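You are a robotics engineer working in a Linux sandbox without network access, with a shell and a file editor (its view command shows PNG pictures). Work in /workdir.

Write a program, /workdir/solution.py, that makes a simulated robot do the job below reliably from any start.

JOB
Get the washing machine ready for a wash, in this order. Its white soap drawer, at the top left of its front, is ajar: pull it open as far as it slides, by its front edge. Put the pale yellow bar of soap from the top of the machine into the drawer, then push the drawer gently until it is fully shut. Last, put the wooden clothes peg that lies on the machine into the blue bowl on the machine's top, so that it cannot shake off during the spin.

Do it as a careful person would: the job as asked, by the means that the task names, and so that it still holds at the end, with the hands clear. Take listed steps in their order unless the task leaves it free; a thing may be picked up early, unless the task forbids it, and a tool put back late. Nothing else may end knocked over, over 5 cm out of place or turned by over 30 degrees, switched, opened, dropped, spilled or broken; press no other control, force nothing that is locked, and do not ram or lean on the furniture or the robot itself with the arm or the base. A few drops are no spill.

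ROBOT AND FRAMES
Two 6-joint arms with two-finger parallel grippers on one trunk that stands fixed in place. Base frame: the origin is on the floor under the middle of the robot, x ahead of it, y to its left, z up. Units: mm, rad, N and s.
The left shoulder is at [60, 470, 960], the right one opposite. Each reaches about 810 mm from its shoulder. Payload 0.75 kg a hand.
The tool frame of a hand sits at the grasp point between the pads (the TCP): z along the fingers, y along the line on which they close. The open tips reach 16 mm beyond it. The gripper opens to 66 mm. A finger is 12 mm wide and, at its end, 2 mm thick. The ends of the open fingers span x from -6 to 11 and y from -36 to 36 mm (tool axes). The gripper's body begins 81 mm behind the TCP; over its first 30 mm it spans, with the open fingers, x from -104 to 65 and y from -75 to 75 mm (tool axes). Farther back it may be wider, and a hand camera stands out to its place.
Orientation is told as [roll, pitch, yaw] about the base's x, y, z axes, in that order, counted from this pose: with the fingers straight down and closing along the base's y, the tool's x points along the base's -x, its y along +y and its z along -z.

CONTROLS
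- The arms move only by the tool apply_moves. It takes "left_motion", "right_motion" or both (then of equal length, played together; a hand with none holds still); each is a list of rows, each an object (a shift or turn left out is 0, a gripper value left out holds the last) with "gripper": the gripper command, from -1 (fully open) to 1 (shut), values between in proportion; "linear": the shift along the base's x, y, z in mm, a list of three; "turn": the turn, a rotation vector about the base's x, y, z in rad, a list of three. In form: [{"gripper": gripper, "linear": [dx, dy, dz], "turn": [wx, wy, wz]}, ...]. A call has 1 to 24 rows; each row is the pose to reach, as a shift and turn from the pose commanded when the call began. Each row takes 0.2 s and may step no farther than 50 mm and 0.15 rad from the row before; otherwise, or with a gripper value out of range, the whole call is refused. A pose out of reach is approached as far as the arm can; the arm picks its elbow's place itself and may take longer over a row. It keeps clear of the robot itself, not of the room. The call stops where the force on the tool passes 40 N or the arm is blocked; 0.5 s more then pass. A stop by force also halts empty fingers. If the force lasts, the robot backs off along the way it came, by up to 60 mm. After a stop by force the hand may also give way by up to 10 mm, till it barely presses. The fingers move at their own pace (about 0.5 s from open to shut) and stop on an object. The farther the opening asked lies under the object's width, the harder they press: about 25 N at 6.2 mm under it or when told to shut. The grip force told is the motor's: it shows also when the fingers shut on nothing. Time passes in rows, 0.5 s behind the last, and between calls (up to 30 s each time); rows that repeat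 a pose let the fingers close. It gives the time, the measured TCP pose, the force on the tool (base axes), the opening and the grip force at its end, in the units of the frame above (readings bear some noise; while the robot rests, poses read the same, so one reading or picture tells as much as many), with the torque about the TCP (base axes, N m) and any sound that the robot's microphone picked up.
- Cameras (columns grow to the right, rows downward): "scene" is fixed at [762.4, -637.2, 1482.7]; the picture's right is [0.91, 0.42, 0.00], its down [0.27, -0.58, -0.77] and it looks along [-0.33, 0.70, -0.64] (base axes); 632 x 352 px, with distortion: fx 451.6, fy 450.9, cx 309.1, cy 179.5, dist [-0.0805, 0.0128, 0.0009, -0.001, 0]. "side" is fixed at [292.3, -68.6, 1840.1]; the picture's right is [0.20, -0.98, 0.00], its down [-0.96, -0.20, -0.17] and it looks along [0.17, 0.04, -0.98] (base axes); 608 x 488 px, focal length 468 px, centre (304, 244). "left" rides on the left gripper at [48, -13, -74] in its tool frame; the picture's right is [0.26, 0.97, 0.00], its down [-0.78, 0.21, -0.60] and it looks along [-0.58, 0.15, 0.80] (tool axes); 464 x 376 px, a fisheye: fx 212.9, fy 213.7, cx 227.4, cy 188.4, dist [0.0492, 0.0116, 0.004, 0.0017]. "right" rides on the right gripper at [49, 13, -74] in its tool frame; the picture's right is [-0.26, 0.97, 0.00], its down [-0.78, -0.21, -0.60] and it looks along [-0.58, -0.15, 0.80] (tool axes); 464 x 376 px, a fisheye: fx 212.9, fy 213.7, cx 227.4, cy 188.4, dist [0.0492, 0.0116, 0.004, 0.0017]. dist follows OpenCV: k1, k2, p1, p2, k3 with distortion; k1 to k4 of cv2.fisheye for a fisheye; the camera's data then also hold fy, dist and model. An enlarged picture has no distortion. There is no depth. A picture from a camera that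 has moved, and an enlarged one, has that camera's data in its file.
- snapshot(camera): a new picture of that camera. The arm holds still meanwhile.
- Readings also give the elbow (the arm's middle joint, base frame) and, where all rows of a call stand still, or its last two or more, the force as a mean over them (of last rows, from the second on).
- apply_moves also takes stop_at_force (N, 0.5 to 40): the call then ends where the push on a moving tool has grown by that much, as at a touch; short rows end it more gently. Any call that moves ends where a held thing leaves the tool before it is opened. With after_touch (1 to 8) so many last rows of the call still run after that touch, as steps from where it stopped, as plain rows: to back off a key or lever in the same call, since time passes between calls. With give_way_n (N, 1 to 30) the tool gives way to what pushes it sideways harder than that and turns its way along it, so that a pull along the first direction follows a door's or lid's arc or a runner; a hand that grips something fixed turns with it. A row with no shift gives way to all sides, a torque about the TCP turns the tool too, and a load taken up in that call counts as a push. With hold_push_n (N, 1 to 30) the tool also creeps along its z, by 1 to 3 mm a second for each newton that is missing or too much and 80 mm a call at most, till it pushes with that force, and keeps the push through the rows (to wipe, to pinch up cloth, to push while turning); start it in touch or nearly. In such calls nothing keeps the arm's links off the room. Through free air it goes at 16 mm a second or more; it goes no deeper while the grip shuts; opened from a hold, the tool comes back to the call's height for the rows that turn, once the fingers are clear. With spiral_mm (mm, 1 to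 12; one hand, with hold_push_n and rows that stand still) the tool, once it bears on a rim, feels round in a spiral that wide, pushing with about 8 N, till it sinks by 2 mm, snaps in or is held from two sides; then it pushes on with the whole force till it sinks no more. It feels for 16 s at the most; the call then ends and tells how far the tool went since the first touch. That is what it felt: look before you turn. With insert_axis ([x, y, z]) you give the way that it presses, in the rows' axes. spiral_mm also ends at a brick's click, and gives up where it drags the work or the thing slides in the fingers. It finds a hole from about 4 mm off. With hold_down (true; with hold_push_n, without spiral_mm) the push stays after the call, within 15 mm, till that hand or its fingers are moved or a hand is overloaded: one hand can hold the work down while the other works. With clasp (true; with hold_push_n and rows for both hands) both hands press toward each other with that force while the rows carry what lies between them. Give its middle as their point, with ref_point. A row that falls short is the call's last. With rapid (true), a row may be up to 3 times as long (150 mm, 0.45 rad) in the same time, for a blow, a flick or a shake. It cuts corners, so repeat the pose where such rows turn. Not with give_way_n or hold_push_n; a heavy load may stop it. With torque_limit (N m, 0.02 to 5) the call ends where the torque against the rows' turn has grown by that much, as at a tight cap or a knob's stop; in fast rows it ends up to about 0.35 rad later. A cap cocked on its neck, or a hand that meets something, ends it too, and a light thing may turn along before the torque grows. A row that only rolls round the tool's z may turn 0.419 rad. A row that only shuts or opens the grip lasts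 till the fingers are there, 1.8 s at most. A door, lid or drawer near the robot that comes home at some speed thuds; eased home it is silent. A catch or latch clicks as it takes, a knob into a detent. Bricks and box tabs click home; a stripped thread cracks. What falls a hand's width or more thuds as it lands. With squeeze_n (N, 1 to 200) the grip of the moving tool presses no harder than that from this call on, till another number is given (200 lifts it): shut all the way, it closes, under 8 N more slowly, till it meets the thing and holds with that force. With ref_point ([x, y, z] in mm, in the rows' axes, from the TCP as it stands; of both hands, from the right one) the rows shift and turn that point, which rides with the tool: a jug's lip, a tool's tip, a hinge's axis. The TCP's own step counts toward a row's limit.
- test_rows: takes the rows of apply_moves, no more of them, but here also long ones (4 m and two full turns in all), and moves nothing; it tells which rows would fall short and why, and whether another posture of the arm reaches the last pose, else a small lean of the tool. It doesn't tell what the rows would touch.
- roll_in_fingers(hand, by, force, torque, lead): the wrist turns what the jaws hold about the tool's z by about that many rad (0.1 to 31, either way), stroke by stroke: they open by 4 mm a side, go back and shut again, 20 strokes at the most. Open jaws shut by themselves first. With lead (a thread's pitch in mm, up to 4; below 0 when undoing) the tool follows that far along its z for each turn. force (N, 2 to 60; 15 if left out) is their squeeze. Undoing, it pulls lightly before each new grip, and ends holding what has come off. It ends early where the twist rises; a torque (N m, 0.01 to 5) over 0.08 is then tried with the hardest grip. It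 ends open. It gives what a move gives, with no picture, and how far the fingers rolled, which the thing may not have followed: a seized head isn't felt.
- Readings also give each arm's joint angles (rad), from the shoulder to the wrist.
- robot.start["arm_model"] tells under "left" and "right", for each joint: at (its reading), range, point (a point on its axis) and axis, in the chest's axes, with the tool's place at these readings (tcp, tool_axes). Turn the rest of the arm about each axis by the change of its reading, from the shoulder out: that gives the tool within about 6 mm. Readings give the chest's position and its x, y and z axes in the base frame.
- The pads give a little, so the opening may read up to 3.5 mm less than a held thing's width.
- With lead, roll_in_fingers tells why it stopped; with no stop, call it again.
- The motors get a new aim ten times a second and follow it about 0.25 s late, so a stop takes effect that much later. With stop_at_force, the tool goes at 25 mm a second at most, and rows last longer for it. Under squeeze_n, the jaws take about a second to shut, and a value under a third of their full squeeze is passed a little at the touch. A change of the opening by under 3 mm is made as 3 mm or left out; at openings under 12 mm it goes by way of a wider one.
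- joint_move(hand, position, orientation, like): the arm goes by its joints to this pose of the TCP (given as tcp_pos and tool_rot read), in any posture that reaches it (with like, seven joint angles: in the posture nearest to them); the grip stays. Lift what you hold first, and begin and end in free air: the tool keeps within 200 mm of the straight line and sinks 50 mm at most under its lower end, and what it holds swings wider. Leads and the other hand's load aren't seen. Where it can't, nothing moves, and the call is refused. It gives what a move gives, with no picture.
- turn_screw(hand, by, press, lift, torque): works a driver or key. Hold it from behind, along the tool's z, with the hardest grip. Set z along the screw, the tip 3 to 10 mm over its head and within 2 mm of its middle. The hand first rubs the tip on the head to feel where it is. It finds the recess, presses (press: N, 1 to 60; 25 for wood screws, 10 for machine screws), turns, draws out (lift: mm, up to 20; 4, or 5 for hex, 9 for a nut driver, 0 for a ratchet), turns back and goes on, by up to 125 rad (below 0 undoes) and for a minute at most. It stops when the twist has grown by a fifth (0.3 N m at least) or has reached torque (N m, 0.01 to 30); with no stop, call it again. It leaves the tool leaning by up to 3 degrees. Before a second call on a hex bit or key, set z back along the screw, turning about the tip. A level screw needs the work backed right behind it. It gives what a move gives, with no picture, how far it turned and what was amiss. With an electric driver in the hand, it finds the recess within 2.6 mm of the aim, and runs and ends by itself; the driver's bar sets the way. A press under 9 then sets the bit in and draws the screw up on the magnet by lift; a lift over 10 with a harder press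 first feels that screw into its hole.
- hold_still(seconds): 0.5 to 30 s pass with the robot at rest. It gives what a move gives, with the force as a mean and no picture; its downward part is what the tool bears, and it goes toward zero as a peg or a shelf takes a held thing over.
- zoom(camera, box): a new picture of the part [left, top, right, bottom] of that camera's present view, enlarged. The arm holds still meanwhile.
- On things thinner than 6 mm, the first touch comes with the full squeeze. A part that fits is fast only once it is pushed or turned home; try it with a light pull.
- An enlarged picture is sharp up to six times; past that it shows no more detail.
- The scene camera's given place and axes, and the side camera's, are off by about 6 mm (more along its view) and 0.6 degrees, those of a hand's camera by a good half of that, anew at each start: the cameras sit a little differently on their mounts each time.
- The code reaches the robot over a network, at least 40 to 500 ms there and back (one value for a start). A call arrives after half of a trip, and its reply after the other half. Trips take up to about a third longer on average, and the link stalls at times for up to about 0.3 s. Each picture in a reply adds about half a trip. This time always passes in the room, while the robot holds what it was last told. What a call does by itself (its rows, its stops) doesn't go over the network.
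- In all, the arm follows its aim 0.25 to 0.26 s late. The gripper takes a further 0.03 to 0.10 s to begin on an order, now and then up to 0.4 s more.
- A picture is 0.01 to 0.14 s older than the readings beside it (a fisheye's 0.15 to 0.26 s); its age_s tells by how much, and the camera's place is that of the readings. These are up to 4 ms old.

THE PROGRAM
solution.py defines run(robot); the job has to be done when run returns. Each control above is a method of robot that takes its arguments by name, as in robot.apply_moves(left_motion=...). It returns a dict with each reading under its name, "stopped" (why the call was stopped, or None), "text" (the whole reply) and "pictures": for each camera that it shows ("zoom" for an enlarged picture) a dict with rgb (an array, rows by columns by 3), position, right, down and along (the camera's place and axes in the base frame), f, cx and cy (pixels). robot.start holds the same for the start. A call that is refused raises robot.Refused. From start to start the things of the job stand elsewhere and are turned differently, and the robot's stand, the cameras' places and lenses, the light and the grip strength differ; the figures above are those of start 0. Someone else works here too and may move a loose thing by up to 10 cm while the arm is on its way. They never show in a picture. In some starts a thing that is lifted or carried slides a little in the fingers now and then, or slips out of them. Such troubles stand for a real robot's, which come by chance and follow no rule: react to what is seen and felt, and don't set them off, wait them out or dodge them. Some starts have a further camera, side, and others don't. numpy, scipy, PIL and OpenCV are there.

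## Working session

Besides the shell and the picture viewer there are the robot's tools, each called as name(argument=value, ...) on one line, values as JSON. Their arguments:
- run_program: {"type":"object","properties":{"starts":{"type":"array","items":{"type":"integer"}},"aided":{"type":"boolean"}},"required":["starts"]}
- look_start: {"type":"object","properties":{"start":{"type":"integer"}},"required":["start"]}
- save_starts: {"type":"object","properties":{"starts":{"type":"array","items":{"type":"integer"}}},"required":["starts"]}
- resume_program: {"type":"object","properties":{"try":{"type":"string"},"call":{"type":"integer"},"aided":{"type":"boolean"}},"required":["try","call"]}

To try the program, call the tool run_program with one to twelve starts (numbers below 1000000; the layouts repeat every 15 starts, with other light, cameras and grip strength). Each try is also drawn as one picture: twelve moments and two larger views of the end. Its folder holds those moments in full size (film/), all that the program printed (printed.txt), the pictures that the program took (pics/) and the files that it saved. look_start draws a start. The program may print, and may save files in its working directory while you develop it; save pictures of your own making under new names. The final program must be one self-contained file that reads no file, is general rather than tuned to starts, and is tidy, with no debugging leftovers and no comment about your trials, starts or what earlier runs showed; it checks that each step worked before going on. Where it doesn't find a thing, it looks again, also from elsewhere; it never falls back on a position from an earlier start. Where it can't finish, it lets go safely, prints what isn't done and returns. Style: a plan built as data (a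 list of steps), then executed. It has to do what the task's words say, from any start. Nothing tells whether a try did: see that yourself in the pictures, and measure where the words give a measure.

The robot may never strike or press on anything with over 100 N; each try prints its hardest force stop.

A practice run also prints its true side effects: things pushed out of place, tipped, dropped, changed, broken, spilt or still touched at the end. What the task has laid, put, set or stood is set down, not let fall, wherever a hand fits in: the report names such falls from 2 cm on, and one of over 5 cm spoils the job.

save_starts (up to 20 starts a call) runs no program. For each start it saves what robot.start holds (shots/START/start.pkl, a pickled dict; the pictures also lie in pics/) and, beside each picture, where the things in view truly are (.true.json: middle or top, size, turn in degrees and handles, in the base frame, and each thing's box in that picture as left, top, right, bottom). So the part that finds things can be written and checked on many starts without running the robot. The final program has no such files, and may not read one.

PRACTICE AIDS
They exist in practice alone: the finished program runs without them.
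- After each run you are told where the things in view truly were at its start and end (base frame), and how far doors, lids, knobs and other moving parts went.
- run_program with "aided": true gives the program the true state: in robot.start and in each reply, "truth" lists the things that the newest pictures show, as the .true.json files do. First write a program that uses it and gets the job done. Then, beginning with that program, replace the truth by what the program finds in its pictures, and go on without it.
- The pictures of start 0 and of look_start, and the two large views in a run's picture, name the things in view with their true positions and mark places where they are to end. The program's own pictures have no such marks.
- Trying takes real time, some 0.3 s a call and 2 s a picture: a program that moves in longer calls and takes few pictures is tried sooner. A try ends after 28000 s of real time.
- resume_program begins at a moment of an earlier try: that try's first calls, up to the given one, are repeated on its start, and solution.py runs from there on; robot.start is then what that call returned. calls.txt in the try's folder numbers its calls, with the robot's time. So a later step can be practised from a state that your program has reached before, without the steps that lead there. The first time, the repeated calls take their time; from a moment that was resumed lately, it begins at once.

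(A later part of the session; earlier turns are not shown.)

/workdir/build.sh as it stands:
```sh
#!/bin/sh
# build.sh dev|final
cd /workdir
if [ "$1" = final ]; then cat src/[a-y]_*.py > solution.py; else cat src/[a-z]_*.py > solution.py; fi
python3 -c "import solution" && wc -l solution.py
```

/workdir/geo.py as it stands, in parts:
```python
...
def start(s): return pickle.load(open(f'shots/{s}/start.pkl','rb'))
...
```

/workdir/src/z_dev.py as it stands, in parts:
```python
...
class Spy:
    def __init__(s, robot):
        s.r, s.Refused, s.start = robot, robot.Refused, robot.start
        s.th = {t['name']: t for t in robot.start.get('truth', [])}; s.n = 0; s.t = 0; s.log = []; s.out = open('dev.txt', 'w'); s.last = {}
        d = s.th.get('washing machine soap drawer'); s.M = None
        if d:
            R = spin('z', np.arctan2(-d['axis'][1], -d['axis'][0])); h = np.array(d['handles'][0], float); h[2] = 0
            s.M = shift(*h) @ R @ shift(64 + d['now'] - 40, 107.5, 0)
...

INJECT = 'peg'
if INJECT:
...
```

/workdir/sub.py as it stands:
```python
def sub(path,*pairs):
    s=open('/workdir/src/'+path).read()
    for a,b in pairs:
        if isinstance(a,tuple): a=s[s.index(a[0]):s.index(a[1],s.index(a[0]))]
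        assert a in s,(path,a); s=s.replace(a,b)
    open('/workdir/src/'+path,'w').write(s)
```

run_program(starts=[51,47,52,55,53], aided=true)

```text
start 51: the program ran to its end; ended at 390 s after 288 calls; force stops 0; side effects: peg on the floor; picture: runs/026_start51/film.png
truly, at the start (base frame, mm): washing machine soap drawer middle [507.0, 106.0, 770.0], slid to 40.0 (shut 0.0, open 200.0); home-made soap bar middle [501.0, 123.0, 867.0], turned -146.0 degrees; clothes peg middle [538.0, 38.0, 855.0], turned 19.0 degrees; bowl middle [591.0, -140.0, 877.0], turned 125.0 degrees; washing machine program dial middle [456.0, -75.0, 776.0], turned to -0.0 degrees (shut 0.0, open 315.0); washing machine power button middle [464.0, -230.0, 760.0], slid to -0.0 (shut 0.0, open 2.0)
truly, at the end (base frame, mm): washing machine soap drawer middle [547.0, 106.0, 770.0], slid to 0.0 (shut 0.0, open 200.0); clothes peg middle [316.0, -397.0, 6.0], turned -162.0 degrees; bowl middle [591.0, -140.0, 877.0], turned 125.0 degrees; clay cup middle [581.0, -540.0, 915.0], turned 43.0 degrees; washing machine start button middle [464.0, -335.0, 760.0], slid to -0.0 (shut 0.0, open 2.0)
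truly, parts that move: washing machine soap drawer slides from 0 (shut) to 200 (open) mm: 40 at the start, 0 to 200 on the way, 0 at the end; washing machine program dial turns from 0 (shut) to 315 (open) degrees: -0 at the start, -0 to -0 on the way, -0 at the end; washing machine power button slides from 0 (shut) to 2 (open) mm: -0 at the start, -0 to -0 on the way, -0 at the end; washing machine start button slides from 0 (shut) to 2 (open) mm: -0 at the start, -0 to -0 on the way, -0 at the end; iron heat dial turns from 0 (shut) to 270 (open) degrees: 0 at the start, 0 to 0 on the way, 0 at the end; washing machine door turns from 0 (shut) to 130 (open) degrees: 0 at the start, 0 to 0 on the way, 0 at the end
done: find the machine and the things on it
done: pull the soap drawer fully open
done: put the soap into the drawer
done: push the drawer shut
put the peg into the bowl: injected drop
put the peg into the bowl: the peg is not to be seen
put the peg into the bowl: the peg is not to be seen
put the peg into the bowl: the peg is not to be seen
put the peg into the bowl: the peg is not to be seen
put the peg into the bowl: the peg is not to be seen
put the peg into the bowl: the peg is not to be seen
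NOT done: put the peg into the bowl

start 47: the program ran to its end; ended at 227 s after 108 calls; force stops 0; side effects: peg was dropped, not set down; clothes peg was let fall 7 cm into its place; picture: runs/026_start47/film.png
truly, at the start (base frame, mm): washing machine soap drawer middle [507.0, 106.0, 770.0], slid to 40.0 (shut 0.0, open 200.0); home-made soap bar middle [597.0, 79.0, 867.0], turned 131.0 degrees; clothes peg middle [597.0, -86.0, 855.0], turned 28.0 degrees; bowl middle [578.0, -241.0, 877.0], turned -16.0 degrees; washing machine program dial middle [456.0, -75.0, 776.0], turned to -0.0 degrees (shut 0.0, open 315.0); washing machine power button middle [464.0, -230.0, 760.0], slid to -0.0 (shut 0.0, open 2.0); washing machine start button middle [464.0, -335.0, 760.0], slid to -0.0 (shut 0.0, open 2.0)
truly, at the end (base frame, mm): washing machine soap drawer middle [547.0, 106.0, 770.0], slid to 0.0 (shut 0.0, open 200.0); clothes peg middle [581.0, -240.0, 865.0], turned 163.0 degrees; bowl middle [578.0, -241.0, 877.0], turned -16.0 degrees; clay cup middle [581.0, -540.0, 915.0], turned 43.0 degrees; washing machine start button middle [464.0, -335.0, 760.0], slid to -0.0 (shut 0.0, open 2.0)
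truly, parts that move: washing machine soap drawer slides from 0 (shut) to 200 (open) mm: 40 at the start, -0 to 200 on the way, 0 at the end; washing machine program dial turns from 0 (shut) to 315 (open) degrees: -0 at the start, -0 to -0 on the way, -0 at the end; washing machine power button slides from 0 (shut) to 2 (open) mm: -0 at the start, -0 to -0 on the way, -0 at the end; washing machine start button slides from 0 (shut) to 2 (open) mm: -0 at the start, -0 to -0 on the way, -0 at the end; washing machine door turns from 0 (shut) to 130 (open) degrees: 0 at the start, 0 to 0 on the way, 0 at the end; iron heat dial turns from 0 (shut) to 270 (open) degrees: 0 at the start, 0 to 0 on the way, 0 at the end; kettle switch turns from 0 (shut) to 14 (open) degrees: 0 at the start, 0 to 0 on the way, 0 at the end
done: find the machine and the things on it
done: pull the soap drawer fully open
done: put the soap into the drawer
done: push the drawer shut
put the peg into the bowl: injected drop
done: put the peg into the bowl

start 52: the program ran to its end; ended at 211 s after 111 calls; force stops 0; side effects: peg was dropped, not set down; clothes peg was let fall 7 cm into its place; picture: runs/026_start52/film.png
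truly, at the start (base frame, mm): washing machine soap drawer middle [507.0, 56.0, 770.0], slid to 40.0 (shut 0.0, open 200.0); home-made soap bar middle [684.0, 93.0, 867.0], turned -44.0 degrees; clothes peg middle [509.0, -70.0, 855.0], turned -140.0 degrees; bowl middle [626.0, -281.0, 877.0], turned 118.0 degrees; washing machine program dial middle [456.0, -125.0, 776.0], turned to -0.0 degrees (shut 0.0, open 315.0)
truly, at the end (base frame, mm): washing machine soap drawer middle [547.0, 56.0, 770.0], slid to 0.0 (shut 0.0, open 200.0); clothes peg middle [611.0, -275.0, 865.0], turned -113.0 degrees; bowl middle [626.0, -281.0, 877.0], turned 118.0 degrees; washing machine start button middle [464.0, -385.0, 760.0], slid to -0.0 (shut 0.0, open 2.0); washing machine power button middle [464.0, -280.0, 760.0], slid to -0.0 (shut 0.0, open 2.0)
truly, parts that move: washing machine soap drawer slides from 0 (shut) to 200 (open) mm: 40 at the start, 0 to 200 on the way, 0 at the end; washing machine program dial turns from 0 (shut) to 315 (open) degrees: -0 at the start, -0 to -0 on the way, -0 at the end; washing machine start button slides from 0 (shut) to 2 (open) mm: -0 at the start, -0 to -0 on the way, -0 at the end; washing machine power button slides from 0 (shut) to 2 (open) mm: -0 at the start, -0 to -0 on the way, -0 at the end; washing machine door turns from 0 (shut) to 130 (open) degrees: 0 at the start, 0 to 0 on the way, 0 at the end; iron heat dial turns from 0 (shut) to 270 (open) degrees: 0 at the start, 0 to 0 on the way, 0 at the end; kettle switch turns from 0 (shut) to 14 (open) degrees: 0 at the start, 0 to 0 on the way, 0 at the end
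done: find the machine and the things on it
done: pull the soap drawer fully open
done: put the soap into the drawer
done: push the drawer shut
put the peg into the bowl: injected drop
done: put the peg into the bowl

start 55: the program ran to its end; ended at 291 s after 132 calls; force stops 0; side effects: peg was dropped, not set down; clothes peg was let fall 6 cm into its place; picture: runs/026_start55/film.png
truly, at the start (base frame, mm): washing machine soap drawer middle [507.0, 56.0, 770.0], slid to 40.0 (shut 0.0, open 200.0); home-made soap bar middle [591.0, -102.0, 867.0], turned 23.0 degrees; clothes peg middle [477.0, -119.0, 855.0], turned 96.0 degrees; bowl middle [586.0, -340.0, 877.0], turned -158.0 degrees; washing machine program dial middle [456.0, -125.0, 776.0], turned to -0.0 degrees (shut 0.0, open 315.0); washing machine start button middle [464.0, -385.0, 760.0], slid to -0.0 (shut 0.0, open 2.0)
truly, at the end (base frame, mm): washing machine soap drawer middle [547.0, 56.0, 770.0], slid to 0.0 (shut 0.0, open 200.0); clothes peg middle [591.0, -342.0, 865.0], turned 163.0 degrees; bowl middle [586.0, -340.0, 877.0], turned -159.0 degrees; washing machine start button middle [464.0, -385.0, 760.0], slid to -0.0 (shut 0.0, open 2.0); washing machine power button middle [464.0, -280.0, 760.0], slid to -0.0 (shut 0.0, open 2.0)
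truly, parts that move: washing machine soap drawer slides from 0 (shut) to 200 (open) mm: 40 at the start, 0 to 200 on the way, 0 at the end; washing machine program dial turns from 0 (shut) to 315 (open) degrees: -0 at the start, -0 to -0 on the way, -0 at the end; washing machine start button slides from 0 (shut) to 2 (open) mm: -0 at the start, -0 to -0 on the way, -0 at the end; washing machine power button slides from 0 (shut) to 2 (open) mm: -0 at the start, -0 to -0 on the way, -0 at the end; iron heat dial turns from 0 (shut) to 270 (open) degrees: 0 at the start, 0 to 0 on the way, 0 at the end; washing machine door turns from 0 (shut) to 130 (open) degrees: 0 at the start, 0 to 0 on the way, 0 at the end; kettle switch turns from 0 (shut) to 14 (open) degrees: 0 at the start, 0 to 0 on the way, 0 at the end; kettle lid turns from 0 (shut) to 82 (open) degrees: -0 at the start, -0 to -0 on the way, -0 at the end
done: find the machine and the things on it
done: pull the soap drawer fully open
put the soap into the drawer: the soap slipped out of the fingers
done: put the soap into the drawer
done: push the drawer shut
put the peg into the bowl: injected drop
done: put the peg into the bowl

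start 53: the program ran to its end; ended at 213 s after 94 calls; force stops 1, the hardest at 40 N; side effects: peg was dropped, not set down; clothes peg was let fall 6 cm into its place; picture: runs/026_start53/film.png
truly, at the start (base frame, mm): washing machine soap drawer middle [507.0, 56.0, 770.0], slid to 40.0 (shut 0.0, open 200.0); home-made soap bar middle [498.0, 20.0, 867.0], turned -148.0 degrees; clothes peg middle [518.0, -147.0, 855.0], turned 179.0 degrees; bowl middle [715.0, -141.0, 877.0], turned 43.0 degrees; washing machine program dial middle [456.0, -125.0, 776.0], turned to -0.0 degrees (shut 0.0, open 315.0); washing machine power button middle [464.0, -280.0, 760.0], slid to -0.0 (shut 0.0, open 2.0); washing machine start button middle [464.0, -385.0, 760.0], slid to -0.0 (shut 0.0, open 2.0)
truly, at the end (base frame, mm): washing machine soap drawer middle [547.0, 56.0, 770.0], slid to -0.0 (shut 0.0, open 200.0); clothes peg middle [722.0, -159.0, 865.0], turned -160.0 degrees; bowl middle [715.0, -141.0, 877.0], turned 43.0 degrees; washing machine start button middle [464.0, -385.0, 760.0], slid to -0.0 (shut 0.0, open 2.0); clay cup middle [581.0, -590.0, 915.0], turned 43.0 degrees; washing machine power button middle [464.0, -280.0, 760.0], slid to -0.0 (shut 0.0, open 2.0)
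truly, parts that move: washing machine soap drawer slides from 0 (shut) to 200 (open) mm: 40 at the start, -0 to 200 on the way, -0 at the end; washing machine program dial turns from 0 (shut) to 315 (open) degrees: -0 at the start, -0 to -0 on the way, -0 at the end; washing machine power button slides from 0 (shut) to 2 (open) mm: -0 at the start, -0 to -0 on the way, -0 at the end; washing machine start button slides from 0 (shut) to 2 (open) mm: -0 at the start, -0 to -0 on the way, -0 at the end; washing machine door turns from 0 (shut) to 130 (open) degrees: 0 at the start, 0 to 0 on the way, 0 at the end; iron heat dial turns from 0 (shut) to 270 (open) degrees: 0 at the start, 0 to 0 on the way, 0 at the end
done: find the machine and the things on it
done: pull the soap drawer fully open
done: put the soap into the drawer
done: push the drawer shut
put the peg into the bowl: injected drop
done: put the peg into the bowl
```

```bash
cd /workdir; sed -i "s/^INJECT = 'peg'/INJECT = None/" src/z_dev.py; ./build.sh dev; for s in $(ls shots | sort -n); do ls shots/$s/pics | grep -q side || echo -n "$s "; done; echo; for r in runs/02[2-6]*; do ls $r/pics | grep -q side || echo -n "$r "; done; echo; ls shots | wc -l; ls runs/023_start46/pics | head -8
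```

```text
1636 solution.py


40
000_left.json
000_left.png
000_right.json
000_right.png
000_scene.json
000_scene.png
000_side.json
000_side.png
```

save_starts(starts=[1001,2002,3003,4004,50005,60006,70007,80008,900009,100010,110011,120012])

```text
shots/1001: start.pkl, pics/000_scene.true.json, pics/000_right.true.json, pics/000_left.true.json, pics/000_side.true.json
shots/2002: start.pkl, pics/000_scene.true.json, pics/000_right.true.json, pics/000_left.true.json, pics/000_side.true.json
shots/3003: start.pkl, pics/000_scene.true.json, pics/000_right.true.json, pics/000_left.true.json, pics/000_side.true.json
shots/4004: start.pkl, pics/000_scene.true.json, pics/000_right.true.json, pics/000_left.true.json, pics/000_side.true.json
shots/50005: start.pkl, pics/000_scene.true.json, pics/000_right.true.json, pics/000_left.true.json, pics/000_side.true.json
shots/60006: start.pkl, pics/000_scene.true.json, pics/000_right.true.json, pics/000_left.true.json, pics/000_side.true.json
shots/70007: start.pkl, pics/000_scene.true.json, pics/000_right.true.json, pics/000_left.true.json, pics/000_side.true.json
shots/80008: start.pkl, pics/000_scene.true.json, pics/000_right.true.json, pics/000_left.true.json, pics/000_side.true.json
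shots/900009: start.pkl, pics/000_scene.true.json, pics/000_right.true.json, pics/000_left.true.json, pics/000_side.true.json
shots/100010: start.pkl, pics/000_scene.true.json, pics/000_right.true.json, pics/000_left.true.json, pics/000_side.true.json
shots/110011: start.pkl, pics/000_scene.true.json, pics/000_right.true.json, pics/000_left.true.json, pics/000_side.true.json
shots/120012: start.pkl, pics/000_scene.true.json, pics/000_right.true.json, pics/000_left.true.json, pics/000_side.true.json
```

```bash
cd /workdir; for s in $(ls shots | sort -n | tail -12); do echo $s $(ls shots/$s/pics | grep png); done; python3 - <<'E'
from sub import sub
sub('z_dev.py',("        s.r, s.Refused, s.start = robot, robot.Refused, robot.start\n","        s.r, s.Refused, s.start = robot, robot.Refused, robot.start\n        if NO_SIDE: s.start['pictures'].pop('side', None)\n"),
("INJECT = None\n","INJECT = None\nNO_SIDE = True\n"))
E
./build.sh dev
```

```text
1001 000_left.png 000_right.png 000_scene.png 000_side.png
2002 000_left.png 000_right.png 000_scene.png 000_side.png
3003 000_left.png 000_right.png 000_scene.png 000_side.png
4004 000_left.png 000_right.png 000_scene.png 000_side.png
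50005 000_left.png 000_right.png 000_scene.png 000_side.png
60006 000_left.png 000_right.png 000_scene.png 000_side.png
70007 000_left.png 000_right.png 000_scene.png 000_side.png
80008 000_left.png 000_right.png 000_scene.png 000_side.png
100010 000_left.png 000_right.png 000_scene.png 000_side.png
110011 000_left.png 000_right.png 000_scene.png 000_side.png
120012 000_left.png 000_right.png 000_scene.png 000_side.png
900009 000_left.png 000_right.png 000_scene.png 000_side.png
1638 solution.py
```

run_program(starts=[60,61,62,63,64,65,67,68,69,72,73,74], aided=true)

```text
start 60: the program ran to its end; ended at 305 s after 141 calls; force stops 1, the hardest at 40 N; side effects: none; picture: runs/028_start60/film.png
truly, at the start (base frame, mm): washing machine soap drawer middle [557.0, 56.0, 770.0], slid to 40.0 (shut 0.0, open 200.0); home-made soap bar middle [643.0, 101.0, 867.0], turned -54.0 degrees; clothes peg middle [569.0, -83.0, 855.0], turned 77.0 degrees; bowl middle [694.0, -84.0, 877.0], turned -35.0 degrees; washing machine program dial middle [506.0, -125.0, 776.0], turned to -0.0 degrees (shut 0.0, open 315.0)
truly, at the end (base frame, mm): washing machine soap drawer middle [597.0, 56.0, 770.0], slid to -0.0 (shut 0.0, open 200.0); home-made soap bar middle [611.0, 95.0, 758.0], turned 89.0 degrees; clothes peg middle [696.0, -81.0, 865.0], turned 29.0 degrees; bowl middle [692.0, -85.0, 877.0], turned -38.0 degrees
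truly, parts that move: washing machine soap drawer slides from 0 (shut) to 200 (open) mm: 40 at the start, 0 to 200 on the way, -0 at the end; washing machine program dial turns from 0 (shut) to 315 (open) degrees: -0 at the start, -0 to -0 on the way, -0 at the end; iron heat dial turns from 0 (shut) to 270 (open) degrees: 0 at the start, 0 to 0 on the way, 0 at the end; washing machine door turns from 0 (shut) to 130 (open) degrees: 0 at the start, 0 to 0 on the way, 0 at the end; washing machine start button slides from 0 (shut) to 2 (open) mm: -0 at the start, -0 to -0 on the way, -0 at the end; washing machine power button slides from 0 (shut) to 2 (open) mm: -0 at the start, -0 to -0 on the way, -0 at the end
done: find the machine and the things on it
done: pull the soap drawer fully open
done: put the soap into the drawer
done: push the drawer shut
done: put the peg into the bowl

start 61: the program ran to its end; ended at 244 s after 121 calls; force stops 1, the hardest at 40 N; side effects: none; picture: runs/028_start61/film.png
truly, at the start (base frame, mm): washing machine soap drawer middle [461.0, 44.0, 770.0], slid to 40.0 (shut 0.0, open 200.0); home-made soap bar middle [580.0, 98.0, 867.0], turned -37.0 degrees; clothes peg middle [586.0, 176.0, 855.0], turned 124.0 degrees; bowl middle [649.0, -17.0, 877.0], turned 53.0 degrees; washing machine program dial middle [552.0, -120.0, 776.0], turned to -0.0 degrees (shut 0.0, open 315.0)
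truly, at the end (base frame, mm): washing machine soap drawer middle [489.0, 73.0, 770.0], slid to -0.0 (shut 0.0, open 200.0); home-made soap bar middle [479.0, 126.0, 758.0], turned -44.0 degrees; clothes peg middle [655.0, -13.0, 865.0], turned -139.0 degrees; bowl middle [649.0, -17.0, 877.0], turned 56.0 degrees
truly, parts that move: washing machine soap drawer slides from 0 (shut) to 200 (open) mm: 40 at the start, -0 to 200 on the way, -0 at the end; washing machine program dial turns from 0 (shut) to 315 (open) degrees: -0 at the start, -0 to -0 on the way, -0 at the end; iron heat dial turns from 0 (shut) to 270 (open) degrees: 0 at the start, 0 to 0 on the way, 0 at the end; washing machine door turns from 0 (shut) to 130 (open) degrees: 0 at the start, 0 to 0 on the way, 0 at the end; washing machine start button slides from 0 (shut) to 2 (open) mm: -0 at the start, -0 to -0 on the way, -0 at the end; washing machine power button slides from 0 (shut) to 2 (open) mm: -0 at the start, -0 to -0 on the way, -0 at the end
done: find the machine and the things on it
done: pull the soap drawer fully open
done: put the soap into the drawer
done: push the drawer shut
done: put the peg into the bowl

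start 62: the program ran to its end; ended at 191 s after 108 calls; force stops 0; side effects: none; picture: runs/028_start62/film.png
truly, at the start (base frame, mm): washing machine soap drawer middle [507.0, 106.0, 770.0], slid to 40.0 (shut 0.0, open 200.0); home-made soap bar middle [597.0, 79.0, 867.0], turned 131.0 degrees; clothes peg middle [597.0, -86.0, 855.0], turned 28.0 degrees; bowl middle [578.0, -241.0, 877.0], turned -16.0 degrees; washing machine program dial middle [456.0, -75.0, 776.0], turned to -0.0 degrees (shut 0.0, open 315.0); washing machine power button middle [464.0, -230.0, 760.0], slid to -0.0 (shut 0.0, open 2.0)
truly, at the end (base frame, mm): washing machine soap drawer middle [547.0, 106.0, 770.0], slid to -0.0 (shut 0.0, open 200.0); home-made soap bar middle [560.0, 150.0, 758.0], turned 90.0 degrees; clothes peg middle [578.0, -246.0, 865.0], turned 27.0 degrees; bowl middle [579.0, -241.0, 877.0], turned -16.0 degrees; clay cup middle [581.0, -540.0, 915.0], turned 43.0 degrees; washing machine start button middle [464.0, -335.0, 760.0], slid to -0.0 (shut 0.0, open 2.0)
truly, parts that move: washing machine soap drawer slides from 0 (shut) to 200 (open) mm: 40 at the start, -0 to 200 on the way, -0 at the end; washing machine program dial turns from 0 (shut) to 315 (open) degrees: -0 at the start, -0 to -0 on the way, -0 at the end; washing machine power button slides from 0 (shut) to 2 (open) mm: -0 at the start, -0 to -0 on the way, -0 at the end; washing machine start button slides from 0 (shut) to 2 (open) mm: -0 at the start, -0 to -0 on the way, -0 at the end; washing machine door turns from 0 (shut) to 130 (open) degrees: 0 at the start, 0 to 0 on the way, 0 at the end; iron heat dial turns from 0 (shut) to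 270 (open) degrees: 0 at the start, 0 to 0 on the way, 0 at the end; kettle switch turns from 0 (shut) to 14 (open) degrees: 0 at the start, 0 to 0 on the way, 0 at the end; kettle lid turns from 0 (shut) to 82 (open) degrees: -0 at the start, -0 to -0 on the way, -0 at the end
done: find the machine and the things on it
done: pull the soap drawer fully open
done: put the soap into the drawer
done: push the drawer shut
done: put the peg into the bowl

start 63: the program ran to its end; ended at 192 s after 94 calls; force stops 0; side effects: none; picture: runs/028_start63/film.png
truly, at the start (base frame, mm): washing machine soap drawer middle [507.0, 56.0, 770.0], slid to 40.0 (shut 0.0, open 200.0); home-made soap bar middle [579.0, 87.0, 867.0], turned 23.0 degrees; clothes peg middle [508.0, -80.0, 855.0], turned -6.0 degrees; bowl middle [617.0, -312.0, 877.0], turned -174.0 degrees; washing machine program dial middle [456.0, -125.0, 776.0], turned to -0.0 degrees (shut 0.0, open 315.0); washing machine power button middle [464.0, -280.0, 760.0], slid to -0.0 (shut 0.0, open 2.0)
truly, at the end (base frame, mm): washing machine soap drawer middle [547.0, 56.0, 770.0], slid to 0.0 (shut 0.0, open 200.0); home-made soap bar middle [560.0, 99.0, 758.0], turned -90.0 degrees; clothes peg middle [616.0, -311.0, 865.0], turned 1.0 degrees; bowl middle [617.0, -312.0, 877.0], turned -174.0 degrees; washing machine start button middle [464.0, -385.0, 760.0], slid to -0.0 (shut 0.0, open 2.0); washing machine power button middle [464.0, -280.0, 760.0], slid to -0.0 (shut 0.0, open 2.0); clay cup middle [581.0, -589.0, 915.0], turned 43.0 degrees
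truly, parts that move: washing machine soap drawer slides from 0 (shut) to 200 (open) mm: 40 at the start, -0 to 200 on the way, 0 at the end; washing machine program dial turns from 0 (shut) to 315 (open) degrees: -0 at the start, -0 to -0 on the way, -0 at the end; washing machine power button slides from 0 (shut) to 2 (open) mm: -0 at the start, -0 to -0 on the way, -0 at the end; washing machine start button slides from 0 (shut) to 2 (open) mm: -0 at the start, -0 to -0 on the way, -0 at the end; iron heat dial turns from 0 (shut) to 270 (open) degrees: 0 at the start, 0 to 0 on the way, 0 at the end; washing machine door turns from 0 (shut) to 130 (open) degrees: 0 at the start, 0 to 0 on the way, 0 at the end; kettle switch turns from 0 (shut) to 14 (open) degrees: 0 at the start, 0 to 0 on the way, 0 at the end
done: find the machine and the things on it
done: pull the soap drawer fully open
done: put the soap into the drawer
done: push the drawer shut
done: put the peg into the bowl

start 64: the program ran to its end; ended at 308 s after 149 calls; force stops 0; side effects: none; picture: runs/028_start64/film.png
truly, at the start (base frame, mm): washing machine soap drawer middle [507.0, 156.0, 770.0], slid to 40.0 (shut 0.0, open 200.0); home-made soap bar middle [645.0, 119.0, 867.0], turned -41.0 degrees; clothes peg middle [521.0, 85.0, 855.0], turned 140.0 degrees; bowl middle [587.0, -114.0, 877.0], turned -146.0 degrees; washing machine program dial middle [456.0, -25.0, 776.0], turned to -0.0 degrees (shut 0.0, open 315.0); washing machine power button middle [464.0, -180.0, 760.0], slid to -0.0 (shut 0.0, open 2.0); washing machine start button middle [464.0, -285.0, 760.0], slid to -0.0 (shut 0.0, open 2.0)
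truly, at the end (base frame, mm): washing machine soap drawer middle [547.0, 156.0, 770.0], slid to -0.0 (shut 0.0, open 200.0); home-made soap bar middle [563.0, 196.0, 758.0], turned 90.0 degrees; clothes peg middle [584.0, -114.0, 865.0], turned -156.0 degrees; bowl middle [589.0, -112.0, 877.0], turned -146.0 degrees; clay cup middle [581.0, -490.0, 915.0], turned 43.0 degrees; washing machine start button middle [464.0, -285.0, 760.0], slid to -0.0 (shut 0.0, open 2.0)
truly, parts that move: washing machine soap drawer slides from 0 (shut) to 200 (open) mm: 40 at the start, -0 to 200 on the way, -0 at the end; washing machine program dial turns from 0 (shut) to 315 (open) degrees: -0 at the start, -0 to -0 on the way, -0 at the end; washing machine power button slides from 0 (shut) to 2 (open) mm: -0 at the start, -0 to -0 on the way, -0 at the end; washing machine start button slides from 0 (shut) to 2 (open) mm: -0 at the start, -0 to -0 on the way, -0 at the end; washing machine door turns from 0 (shut) to 130 (open) degrees: 0 at the start, 0 to 0 on the way, 0 at the end; iron heat dial turns from 0 (shut) to 270 (open) degrees: 0 at the start, 0 to 0 on the way, 0 at the end
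done: find the machine and the things on it
done: pull the soap drawer fully open
put the soap into the drawer: the soap slipped out of the fingers
done: put the soap into the drawer
done: push the drawer shut
done: put the peg into the bowl

start 65: the program ran to its end; ended at 225 s after 112 calls; force stops 0; side effects: none; picture: runs/028_start65/film.png
truly, at the start (base frame, mm): washing machine soap drawer middle [507.0, 56.0, 770.0], slid to 40.0 (shut 0.0, open 200.0); home-made soap bar middle [629.0, -51.0, 867.0], turned 7.0 degrees; clothes peg middle [521.0, -71.0, 855.0], turned -178.0 degrees; bowl middle [558.0, -264.0, 877.0], turned 63.0 degrees; washing machine program dial middle [456.0, -125.0, 776.0], turned to -0.0 degrees (shut 0.0, open 315.0); washing machine power button middle [464.0, -280.0, 760.0], slid to -0.0 (shut 0.0, open 2.0)
truly, at the end (base frame, mm): washing machine soap drawer middle [547.0, 56.0, 770.0], slid to -0.0 (shut 0.0, open 200.0); home-made soap bar middle [559.0, 97.0, 758.0], turned 90.0 degrees; clothes peg middle [555.0, -264.0, 865.0], turned -158.0 degrees; bowl middle [558.0, -264.0, 877.0], turned 63.0 degrees; washing machine start button middle [464.0, -385.0, 760.0], slid to -0.0 (shut 0.0, open 2.0); washing machine power button middle [464.0, -280.0, 760.0], slid to -0.0 (shut 0.0, open 2.0); clay cup middle [581.0, -590.0, 915.0], turned 43.0 degrees
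truly, parts that move: washing machine soap drawer slides from 0 (shut) to 200 (open) mm: 40 at the start, -0 to 200 on the way, -0 at the end; washing machine program dial turns from 0 (shut) to 315 (open) degrees: -0 at the start, -0 to -0 on the way, -0 at the end; washing machine power button slides from 0 (shut) to 2 (open) mm: -0 at the start, -0 to -0 on the way, -0 at the end; washing machine start button slides from 0 (shut) to 2 (open) mm: -0 at the start, -0 to -0 on the way, -0 at the end; washing machine door turns from 0 (shut) to 130 (open) degrees: 0 at the start, 0 to 0 on the way, 0 at the end; iron heat dial turns from 0 (shut) to 270 (open) degrees: 0 at the start, 0 to 0 on the way, 0 at the end; kettle switch turns from 0 (shut) to 14 (open) degrees: 0 at the start, 0 to 0 on the way, 0 at the end
done: find the machine and the things on it
done: pull the soap drawer fully open
done: put the soap into the drawer
done: push the drawer shut
done: put the peg into the bowl

start 67: the program ran to its end; ended at 247 s after 132 calls; force stops 0; side effects: none; picture: runs/028_start67/film.png
truly, at the start (base frame, mm): washing machine soap drawer middle [507.0, 56.0, 770.0], slid to 40.0 (shut 0.0, open 200.0); home-made soap bar middle [684.0, 93.0, 867.0], turned -44.0 degrees; clothes peg middle [509.0, -70.0, 855.0], turned -140.0 degrees; bowl middle [626.0, -281.0, 877.0], turned 118.0 degrees; washing machine program dial middle [456.0, -125.0, 776.0], turned to -0.0 degrees (shut 0.0, open 315.0); washing machine power button middle [464.0, -280.0, 760.0], slid to -0.0 (shut 0.0, open 2.0)
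truly, at the end (base frame, mm): washing machine soap drawer middle [547.0, 56.0, 770.0], slid to 0.0 (shut 0.0, open 200.0); home-made soap bar middle [560.0, 98.0, 758.0], turned -90.0 degrees; clothes peg middle [633.0, -279.0, 865.0], turned -161.0 degrees; bowl middle [627.0, -281.0, 877.0], turned 118.0 degrees; washing machine start button middle [464.0, -385.0, 760.0], slid to -0.0 (shut 0.0, open 2.0); washing machine power button middle [464.0, -280.0, 760.0], slid to -0.0 (shut 0.0, open 2.0)
truly, parts that move: washing machine soap drawer slides from 0 (shut) to 200 (open) mm: 40 at the start, 0 to 200 on the way, 0 at the end; washing machine program dial turns from 0 (shut) to 315 (open) degrees: -0 at the start, -0 to -0 on the way, -0 at the end; washing machine power button slides from 0 (shut) to 2 (open) mm: -0 at the start, -0 to -0 on the way, -0 at the end; washing machine start button slides from 0 (shut) to 2 (open) mm: -0 at the start, -0 to -0 on the way, -0 at the end; washing machine door turns from 0 (shut) to 130 (open) degrees: 0 at the start, 0 to 0 on the way, 0 at the end; iron heat dial turns from 0 (shut) to 270 (open) degrees: 0 at the start, 0 to 0 on the way, 0 at the end; kettle switch turns from 0 (shut) to 14 (open) degrees: 0 at the start, 0 to 0 on the way, 0 at the end; kettle lid turns from 0 (shut) to 82 (open) degrees: -0 at the start, -0 to -0 on the way, -0 at the end
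done: find the machine and the things on it
done: pull the soap drawer fully open
put the soap into the drawer: the soap slipped out of the fingers
done: put the soap into the drawer
done: push the drawer shut
done: put the peg into the bowl

start 68: the program ran to its end; ended at 253 s after 132 calls; force stops 0; side effects: none; picture: runs/028_start68/film.png
truly, at the start (base frame, mm): washing machine soap drawer middle [507.0, 56.0, 770.0], slid to 40.0 (shut 0.0, open 200.0); home-made soap bar middle [498.0, 20.0, 867.0], turned -148.0 degrees; clothes peg middle [518.0, -147.0, 855.0], turned 179.0 degrees; bowl middle [715.0, -141.0, 877.0], turned 43.0 degrees; washing machine program dial middle [456.0, -125.0, 776.0], turned to -0.0 degrees (shut 0.0, open 315.0); washing machine power button middle [464.0, -280.0, 760.0], slid to -0.0 (shut 0.0, open 2.0)
truly, at the end (base frame, mm): washing machine soap drawer middle [547.0, 56.0, 770.0], slid to 0.0 (shut 0.0, open 200.0); home-made soap bar middle [560.0, 96.0, 758.0], turned -89.0 degrees; clothes peg middle [719.0, -137.0, 865.0], turned -153.0 degrees; bowl middle [717.0, -141.0, 877.0], turned 44.0 degrees; washing machine start button middle [464.0, -385.0, 760.0], slid to -0.0 (shut 0.0, open 2.0); washing machine power button middle [464.0, -280.0, 760.0], slid to -0.0 (shut 0.0, open 2.0); clay cup middle [581.0, -590.0, 915.0], turned 43.0 degrees
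truly, parts that move: washing machine soap drawer slides from 0 (shut) to 200 (open) mm: 40 at the start, 0 to 200 on the way, 0 at the end; washing machine program dial turns from 0 (shut) to 315 (open) degrees: -0 at the start, -0 to -0 on the way, -0 at the end; washing machine power button slides from 0 (shut) to 2 (open) mm: -0 at the start, -0 to -0 on the way, -0 at the end; washing machine start button slides from 0 (shut) to 2 (open) mm: -0 at the start, -0 to -0 on the way, -0 at the end; washing machine door turns from 0 (shut) to 130 (open) degrees: 0 at the start, 0 to 0 on the way, 0 at the end; iron heat dial turns from 0 (shut) to 270 (open) degrees: 0 at the start, 0 to 0 on the way, 0 at the end
done: find the machine and the things on it
done: pull the soap drawer fully open
put the soap into the drawer: the soap slipped out of the fingers
done: put the soap into the drawer
done: push the drawer shut
done: put the peg into the bowl

start 69: the program ran to its end; ended at 213 s after 102 calls; force stops 3, the hardest at 40 N; side effects: none; picture: runs/028_start69/film.png
truly, at the start (base frame, mm): washing machine soap drawer middle [507.0, 6.0, 770.0], slid to 40.0 (shut 0.0, open 200.0); home-made soap bar middle [535.0, -112.0, 867.0], turned -6.0 degrees; clothes peg middle [611.0, -220.0, 855.0], turned -130.0 degrees; bowl middle [594.0, -392.0, 877.0], turned -174.0 degrees; washing machine program dial middle [456.0, -175.0, 776.0], turned to -0.0 degrees (shut 0.0, open 315.0); washing machine power button middle [464.0, -330.0, 760.0], slid to -0.0 (shut 0.0, open 2.0); washing machine start button middle [464.0, -435.0, 760.0], slid to -0.0 (shut 0.0, open 2.0)
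truly, at the end (base frame, mm): washing machine soap drawer middle [547.0, 6.0, 770.0], slid to 0.0 (shut 0.0, open 200.0); home-made soap bar middle [559.0, 50.0, 758.0], turned 90.0 degrees; clothes peg middle [597.0, -392.0, 865.0], turned -172.0 degrees; bowl middle [594.0, -392.0, 877.0], turned -174.0 degrees; washing machine power button middle [464.0, -330.0, 760.0], slid to -0.0 (shut 0.0, open 2.0); washing machine start button middle [464.0, -435.0, 760.0], slid to -0.0 (shut 0.0, open 2.0)
truly, parts that move: washing machine soap drawer slides from 0 (shut) to 200 (open) mm: 40 at the start, 0 to 200 on the way, 0 at the end; washing machine program dial turns from 0 (shut) to 315 (open) degrees: -0 at the start, -0 to -0 on the way, -0 at the end; washing machine power button slides from 0 (shut) to 2 (open) mm: -0 at the start, -0 to -0 on the way, -0 at the end; washing machine start button slides from 0 (shut) to 2 (open) mm: -0 at the start, -0 to -0 on the way, -0 at the end; washing machine door turns from 0 (shut) to 130 (open) degrees: 0 at the start, 0 to 0 on the way, 0 at the end; iron heat dial turns from 0 (shut) to 270 (open) degrees: 0 at the start, 0 to 0 on the way, 0 at the end; kettle switch turns from 0 (shut) to 14 (open) degrees: 0 at the start, 0 to 0 on the way, 0 at the end; kettle lid turns from 0 (shut) to 82 (open) degrees: -0 at the start, -0 to -0 on the way, -0 at the end
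done: find the machine and the things on it
done: pull the soap drawer fully open
done: put the soap into the drawer
done: push the drawer shut
done: put the peg into the bowl

start 72: the program ran to its end; ended at 293 s after 143 calls; force stops 1, the hardest at 40 N; side effects: peg on the floor; peg was dropped, not set down; clothes peg was let fall 85 cm into its place; picture: runs/028_start72/film.png
truly, at the start (base frame, mm): washing machine soap drawer middle [461.0, 44.0, 770.0], slid to 40.0 (shut 0.0, open 200.0); home-made soap bar middle [618.0, 173.0, 867.0], turned 5.0 degrees; clothes peg middle [522.0, -11.0, 855.0], turned -6.0 degrees; bowl middle [692.0, -72.0, 877.0], turned -77.0 degrees; washing machine program dial middle [552.0, -120.0, 776.0], turned to -0.0 degrees (shut 0.0, open 315.0)
truly, at the end (base frame, mm): washing machine soap drawer middle [489.0, 73.0, 770.0], slid to 0.0 (shut 0.0, open 200.0); home-made soap bar middle [478.0, 125.0, 758.0], turned -45.0 degrees; clothes peg middle [254.0, -127.0, 5.0], turned -14.0 degrees; bowl middle [692.0, -72.0, 877.0], turned -77.0 degrees
truly, parts that move: washing machine soap drawer slides from 0 (shut) to 200 (open) mm: 40 at the start, 0 to 200 on the way, 0 at the end; washing machine program dial turns from 0 (shut) to 315 (open) degrees: -0 at the start, -0 to -0 on the way, -0 at the end; washing machine power button slides from 0 (shut) to 2 (open) mm: -0 at the start, -0 to -0 on the way, -0 at the end; washing machine door turns from 0 (shut) to 130 (open) degrees: 0 at the start, 0 to 0 on the way, 0 at the end; iron heat dial turns from 0 (shut) to 270 (open) degrees: 0 at the start, 0 to 0 on the way, 0 at the end; washing machine start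 button slides from 0 (shut) to 2 (open) mm: -0 at the start, -0 to -0 on the way, -0 at the end
done: find the machine and the things on it
done: pull the soap drawer fully open
done: put the soap into the drawer
done: push the drawer shut
put the peg into the bowl: the peg slipped out of the fingers
put the peg into the bowl: the peg slipped out of the fingers
put the peg into the bowl: no hand can take the peg where it lies
put the peg into the bowl: no hand can take the peg where it lies
put the peg into the bowl: no hand can take the peg where it lies
put the peg into the bowl: no hand can take the peg where it lies
put the peg into the bowl: no hand can take the peg where it lies
NOT done: put the peg into the bowl

start 73: the program ran to its end; ended at 215 s after 109 calls; force stops 0; side effects: none; picture: runs/028_start73/film.png
truly, at the start (base frame, mm): washing machine soap drawer middle [507.0, 106.0, 770.0], slid to 40.0 (shut 0.0, open 200.0); home-made soap bar middle [540.0, -18.0, 867.0], turned 51.0 degrees; clothes peg middle [558.0, -162.0, 855.0], turned 57.0 degrees; bowl middle [723.0, -240.0, 877.0], turned -176.0 degrees; washing machine program dial middle [456.0, -75.0, 776.0], turned to -0.0 degrees (shut 0.0, open 315.0); washing machine power button middle [464.0, -230.0, 760.0], slid to -0.0 (shut 0.0, open 2.0); washing machine start button middle [464.0, -335.0, 760.0], slid to -0.0 (shut 0.0, open 2.0)
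truly, at the end (base frame, mm): washing machine soap drawer middle [547.0, 106.0, 770.0], slid to -0.0 (shut 0.0, open 200.0); home-made soap bar middle [561.0, 150.0, 758.0], turned 90.0 degrees; clothes peg middle [720.0, -240.0, 865.0], turned 17.0 degrees; bowl middle [723.0, -240.0, 877.0], turned -177.0 degrees; clay cup middle [581.0, -539.0, 915.0], turned 43.0 degrees; washing machine start button middle [464.0, -335.0, 760.0], slid to -0.0 (shut 0.0, open 2.0)
truly, parts that move: washing machine soap drawer slides from 0 (shut) to 200 (open) mm: 40 at the start, -0 to 200 on the way, -0 at the end; washing machine program dial turns from 0 (shut) to 315 (open) degrees: -0 at the start, -0 to -0 on the way, -0 at the end; washing machine power button slides from 0 (shut) to 2 (open) mm: -0 at the start, -0 to -0 on the way, -0 at the end; washing machine start button slides from 0 (shut) to 2 (open) mm: -0 at the start, -0 to -0 on the way, -0 at the end; washing machine door turns from 0 (shut) to 130 (open) degrees: 0 at the start, 0 to 0 on the way, 0 at the end; iron heat dial turns from 0 (shut) to 270 (open) degrees: 0 at the start, 0 to 0 on the way, 0 at the end
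done: find the machine and the things on it
done: pull the soap drawer fully open
done: put the soap into the drawer
done: push the drawer shut
done: put the peg into the bowl

start 74: the program ran to its end; ended at 214 s after 96 calls; force stops 1, the hardest at 40 N; side effects: none; picture: runs/028_start74/film.png
truly, at the start (base frame, mm): washing machine soap drawer middle [461.0, 115.0, 770.0], slid to 40.0 (shut 0.0, open 200.0); home-made soap bar middle [544.0, 276.0, 867.0], turned -143.0 degrees; clothes peg middle [518.0, 132.0, 855.0], turned -150.0 degrees; bowl middle [670.0, 62.0, 877.0], turned -146.0 degrees; washing machine program dial middle [552.0, -49.0, 776.0], turned to -0.0 degrees (shut 0.0, open 315.0)
truly, at the end (base frame, mm): washing machine soap drawer middle [489.0, 143.0, 770.0], slid to -0.0 (shut 0.0, open 200.0); home-made soap bar middle [481.0, 192.0, 758.0], turned 135.0 degrees; clothes peg middle [679.0, 56.0, 865.0], turned 147.0 degrees; bowl middle [671.0, 61.0, 877.0], turned -146.0 degrees
truly, parts that move: washing machine soap drawer slides from 0 (shut) to 200 (open) mm: 40 at the start, -0 to 200 on the way, -0 at the end; washing machine program dial turns from 0 (shut) to 315 (open) degrees: -0 at the start, -0 to -0 on the way, -0 at the end; iron heat dial turns from 0 (shut) to 270 (open) degrees: 0 at the start, 0 to 0 on the way, 0 at the end; washing machine door turns from 0 (shut) to 130 (open) degrees: 0 at the start, 0 to 0 on the way, 0 at the end; washing machine power button slides from 0 (shut) to 2 (open) mm: -0 at the start, -0 to -0 on the way, -0 at the end; washing machine start button slides from 0 (shut) to 2 (open) mm: -0 at the start, -0 to -0 on the way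, -0 at the end
done: find the machine and the things on it
done: pull the soap drawer fully open
done: put the soap into the drawer
done: push the drawer shut
done: put the peg into the bowl
```

```bash
cd /workdir; ./dv 028_start72 88 135 'look (scene|side)'
```

```text
[88] glide r [-36.3 -107. 933.5] miss [1.9 0.2 1.5] F [-0.3 -0.4 -9.6]
[89] grip 66.0 -> 66.1
[90] look right 50/54 sl 14/15 ch [-0.9 -0.7 -1.7] [-0.1 0.2 0.2] d 0.0/0.0
[90] ### done: push the drawer shut
[90] PICK peg right cost 14.5 turn -169 y0.00 l1.05 r0.00 [-25. 0. -0.7]
[91] travel right [-30.8 -125.7 961.7] y-0.69 l1.05 r-0.00 miss [-0.2 -2.3 0.4] span 496
[92] look right 32/38 sl 0/0 ch [0.3 3.2 -1.] [0.8 -0.3 0.4] d 0.0/0.0
[92] spot peg 1 [42.2, -192. , 853.7]), (72.0, 13.0, 10.0), 'err [-3.4 2.5 -1.3] -0 tilt 0')
[93] grip 46 -> 46.1
[94] glide r [-5.4 -145.9 931.7] miss [0.2 -0.4 -1.2] F [-10. -16.8 2.9]
[95] look right 29/33 sl 0/0 ch [-0.2 -0.1 -0.9] [-0.1 0.3 -0.] d 0.0/0.0
[95] spot peg 1 [42.6, -191.8, 853.7]), (72.0, 13.0, 10.0), 'err [-3. 2.7 -1.3] -0 tilt 0')
[96] glide r [17.7 -164.6 930.7] miss [-0.8 -0.2 -0.1] F [-12.3 -18.6 1.1]
[97] glide r [17.7 -164.6 914.1] miss [0.4 1.7 0.1] F [0.7 4.5 6.5]
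[98] glide r [17.7 -164.6 897.4] miss [0.7 -0.4 0.2] F [-0.3 1.4 4.8]
[99] glide r [17.7 -164.6 880.7] miss [-0.6 -0.7 0.4] F [-0.4 -1.2 4.7]
[100] glide r [17.7 -164.6 860.] miss [-1. -3. -2.8] T F [0.2 0.6 6.6]
[101] grip 0 -> 11.3
[102] STOP  5 (right hand): the held thing left the tool; the commanded pose is now the measured one [] {}
[102] ### put the peg into the bowl: the peg slipped out of the fingers
[103] glide r [20.1 -161.1 893.1] miss [0.1 0.1 0.2] T F [3.3 9.2 -0.7]
[104] grip 16.0 -> 16.0
[105] glide r [19.9 -161.5 930.] miss [0.7 0.2 6.] F [-0.5 -1.1 -9.4]
[106] grip 66.0 -> 66.1
[108] look right 24/29 sl 0/0 ch [-0.4 -0.1 -0.8] [-0.1 0.2 -0.1] d 0.0/0.0
[109] look left 19/32 sl 4/7 ch [0.5 0.9 -0.9] [0.3 0.1 0.5] d 0.0/0.0
[109] spot peg 3 [46.9, -182.8, 853.8]), (72.0, 13.0, 10.0), 'err [-2.3 2.5 -1.2] -0 tilt 0')
[109] PICK peg right cost 13.5 turn 180 y0.00 l1.05 r0.00 [-25. 0. -0.7]
[110] travel right [-28. -119.9 961.9] y-0.70 l1.05 r0.00 miss [1. 0.5 0.6] span 501
[111] look right 35/39 sl 0/0 ch [-0.2 0.9 0.1] [0. -0. 0.1] d 0.0/0.0
[111] spot peg 1 [48.3, -184.1, 855.3]), (72.0, 13.0, 10.0), 'err [-0.8 1.2 0.3] 0 tilt 0')
[112] grip 46 -> 46.1
[113] glide r [-2.7 -141.3 933.4] miss [-0.1 -0.7 -0.8] F [-9.5 -16.9 1.8]
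[114] look right 32/35 sl 0/0 ch [0.2 0. 0.1] [-0. -0.1 0.] d 0.0/0.0
[114] spot peg 1 [47. , -183.2, 854.6]), (72.0, 13.0, 10.0), 'err [-2.2 2.1 -0.4] -0 tilt 0')
[115] glide r [18.7 -159.3 931.1] miss [0. -0.6 1.2] F [-12.2 -19.3 1.3]
[116] glide r [18.7 -159.3 908.3] miss [0.6 0.8 2.7] F [-3.4 -8.8 3.6]
[117] glide r [18.7 -159.3 886.6] miss [-0.9 0.7 -3.] F [1.4 3.1 4.7]
[118] glide r [18.7 -159.3 860.9] miss [-0.4 0.9 -2.3] T F [-1.6 0. 6.5]
[119] grip 0 -> 11.3
[120] glide r [19.4 -160.1 893.3] miss [-1.5 -0.8 -0.9] F [3.9 8.5 -8.6]
[121] look right 29/33 sl 0/0 ch [-0.1 0.2 -0.7] [-0.1 0.1 0.1] d 0.0/0.0
[121] held y0.00 l1.05 r0.00 [-23.9 0. -0.7] err [-2.5 1.8 -2.1] -0 tilt 0
[121] REST True [126.5 -355.8 882.3] tilt 10 y-0.23 l0.87 r0.00
[122] STOP  6 (right hand): the held thing left the tool; the commanded pose is now the measured one ['heard: thud'] {'heard': 'thud'}
[122] ### put the peg into the bowl: the peg slipped out of the fingers
[123] grip 66.0 -> 66.1
[125] look right 18/21 sl 0/0 ch [-0.1 -0.2 0.] [-0.1 -0. -0.] d 0.0/0.0
[126] look left 20/34 sl 5/7 ch [-0.1 0.3 -0.4] [0.1 0.1 0.1] d 0.0/0.0
[126] spot peg 3 [372.7, -545.1, 856.3]), (72.0, 13.0, 10.0), 'err [598.7 -458.1 851.3] 58 tilt 0')
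[126] ### put the peg into the bowl: no hand can take the peg where it lies
[128] look right 19/22 sl 0/0 ch [-0.1 -0.1 -0.2] [0. 0. -0.1] d 0.0/0.0
[129] look left 19/33 sl 5/7 ch [-0. 0.2 -0.3] [0.1 0.1 0.1] d 0.0/0.0
[129] spot peg 3 [313.9, -548.3, 855.9]), (72.0, 13.0, 10.0), 'err [539.8 -461.3 850.9] 57 tilt 0')
[129] ### put the peg into the bowl: no hand can take the peg where it lies
[131] look right 18/22 sl 0/0 ch [-0.1 -0.1 -0.1] [0. 0. -0.1] d 0.0/0.0
[132] look left 19/33 sl 5/7 ch [0. 0.1 -0.2] [0.1 0.1 0.1] d 0.0/0.0
[132] spot peg 3 [178.5, -547.9, 856.]), (72.0, 13.0, 10.0), 'err [404.4 -460.9 851.] 53 tilt 0')
[132] ### put the peg into the bowl: no hand can take the peg where it lies
[134] look right 17/22 sl 0/0 ch [-0.1 -0. -0.1] [0. 0. -0.] d 0.0/0.0
[135] look left NOFIT d 0.0/0.0
[135] spot peg 2 NOT FOUND
```

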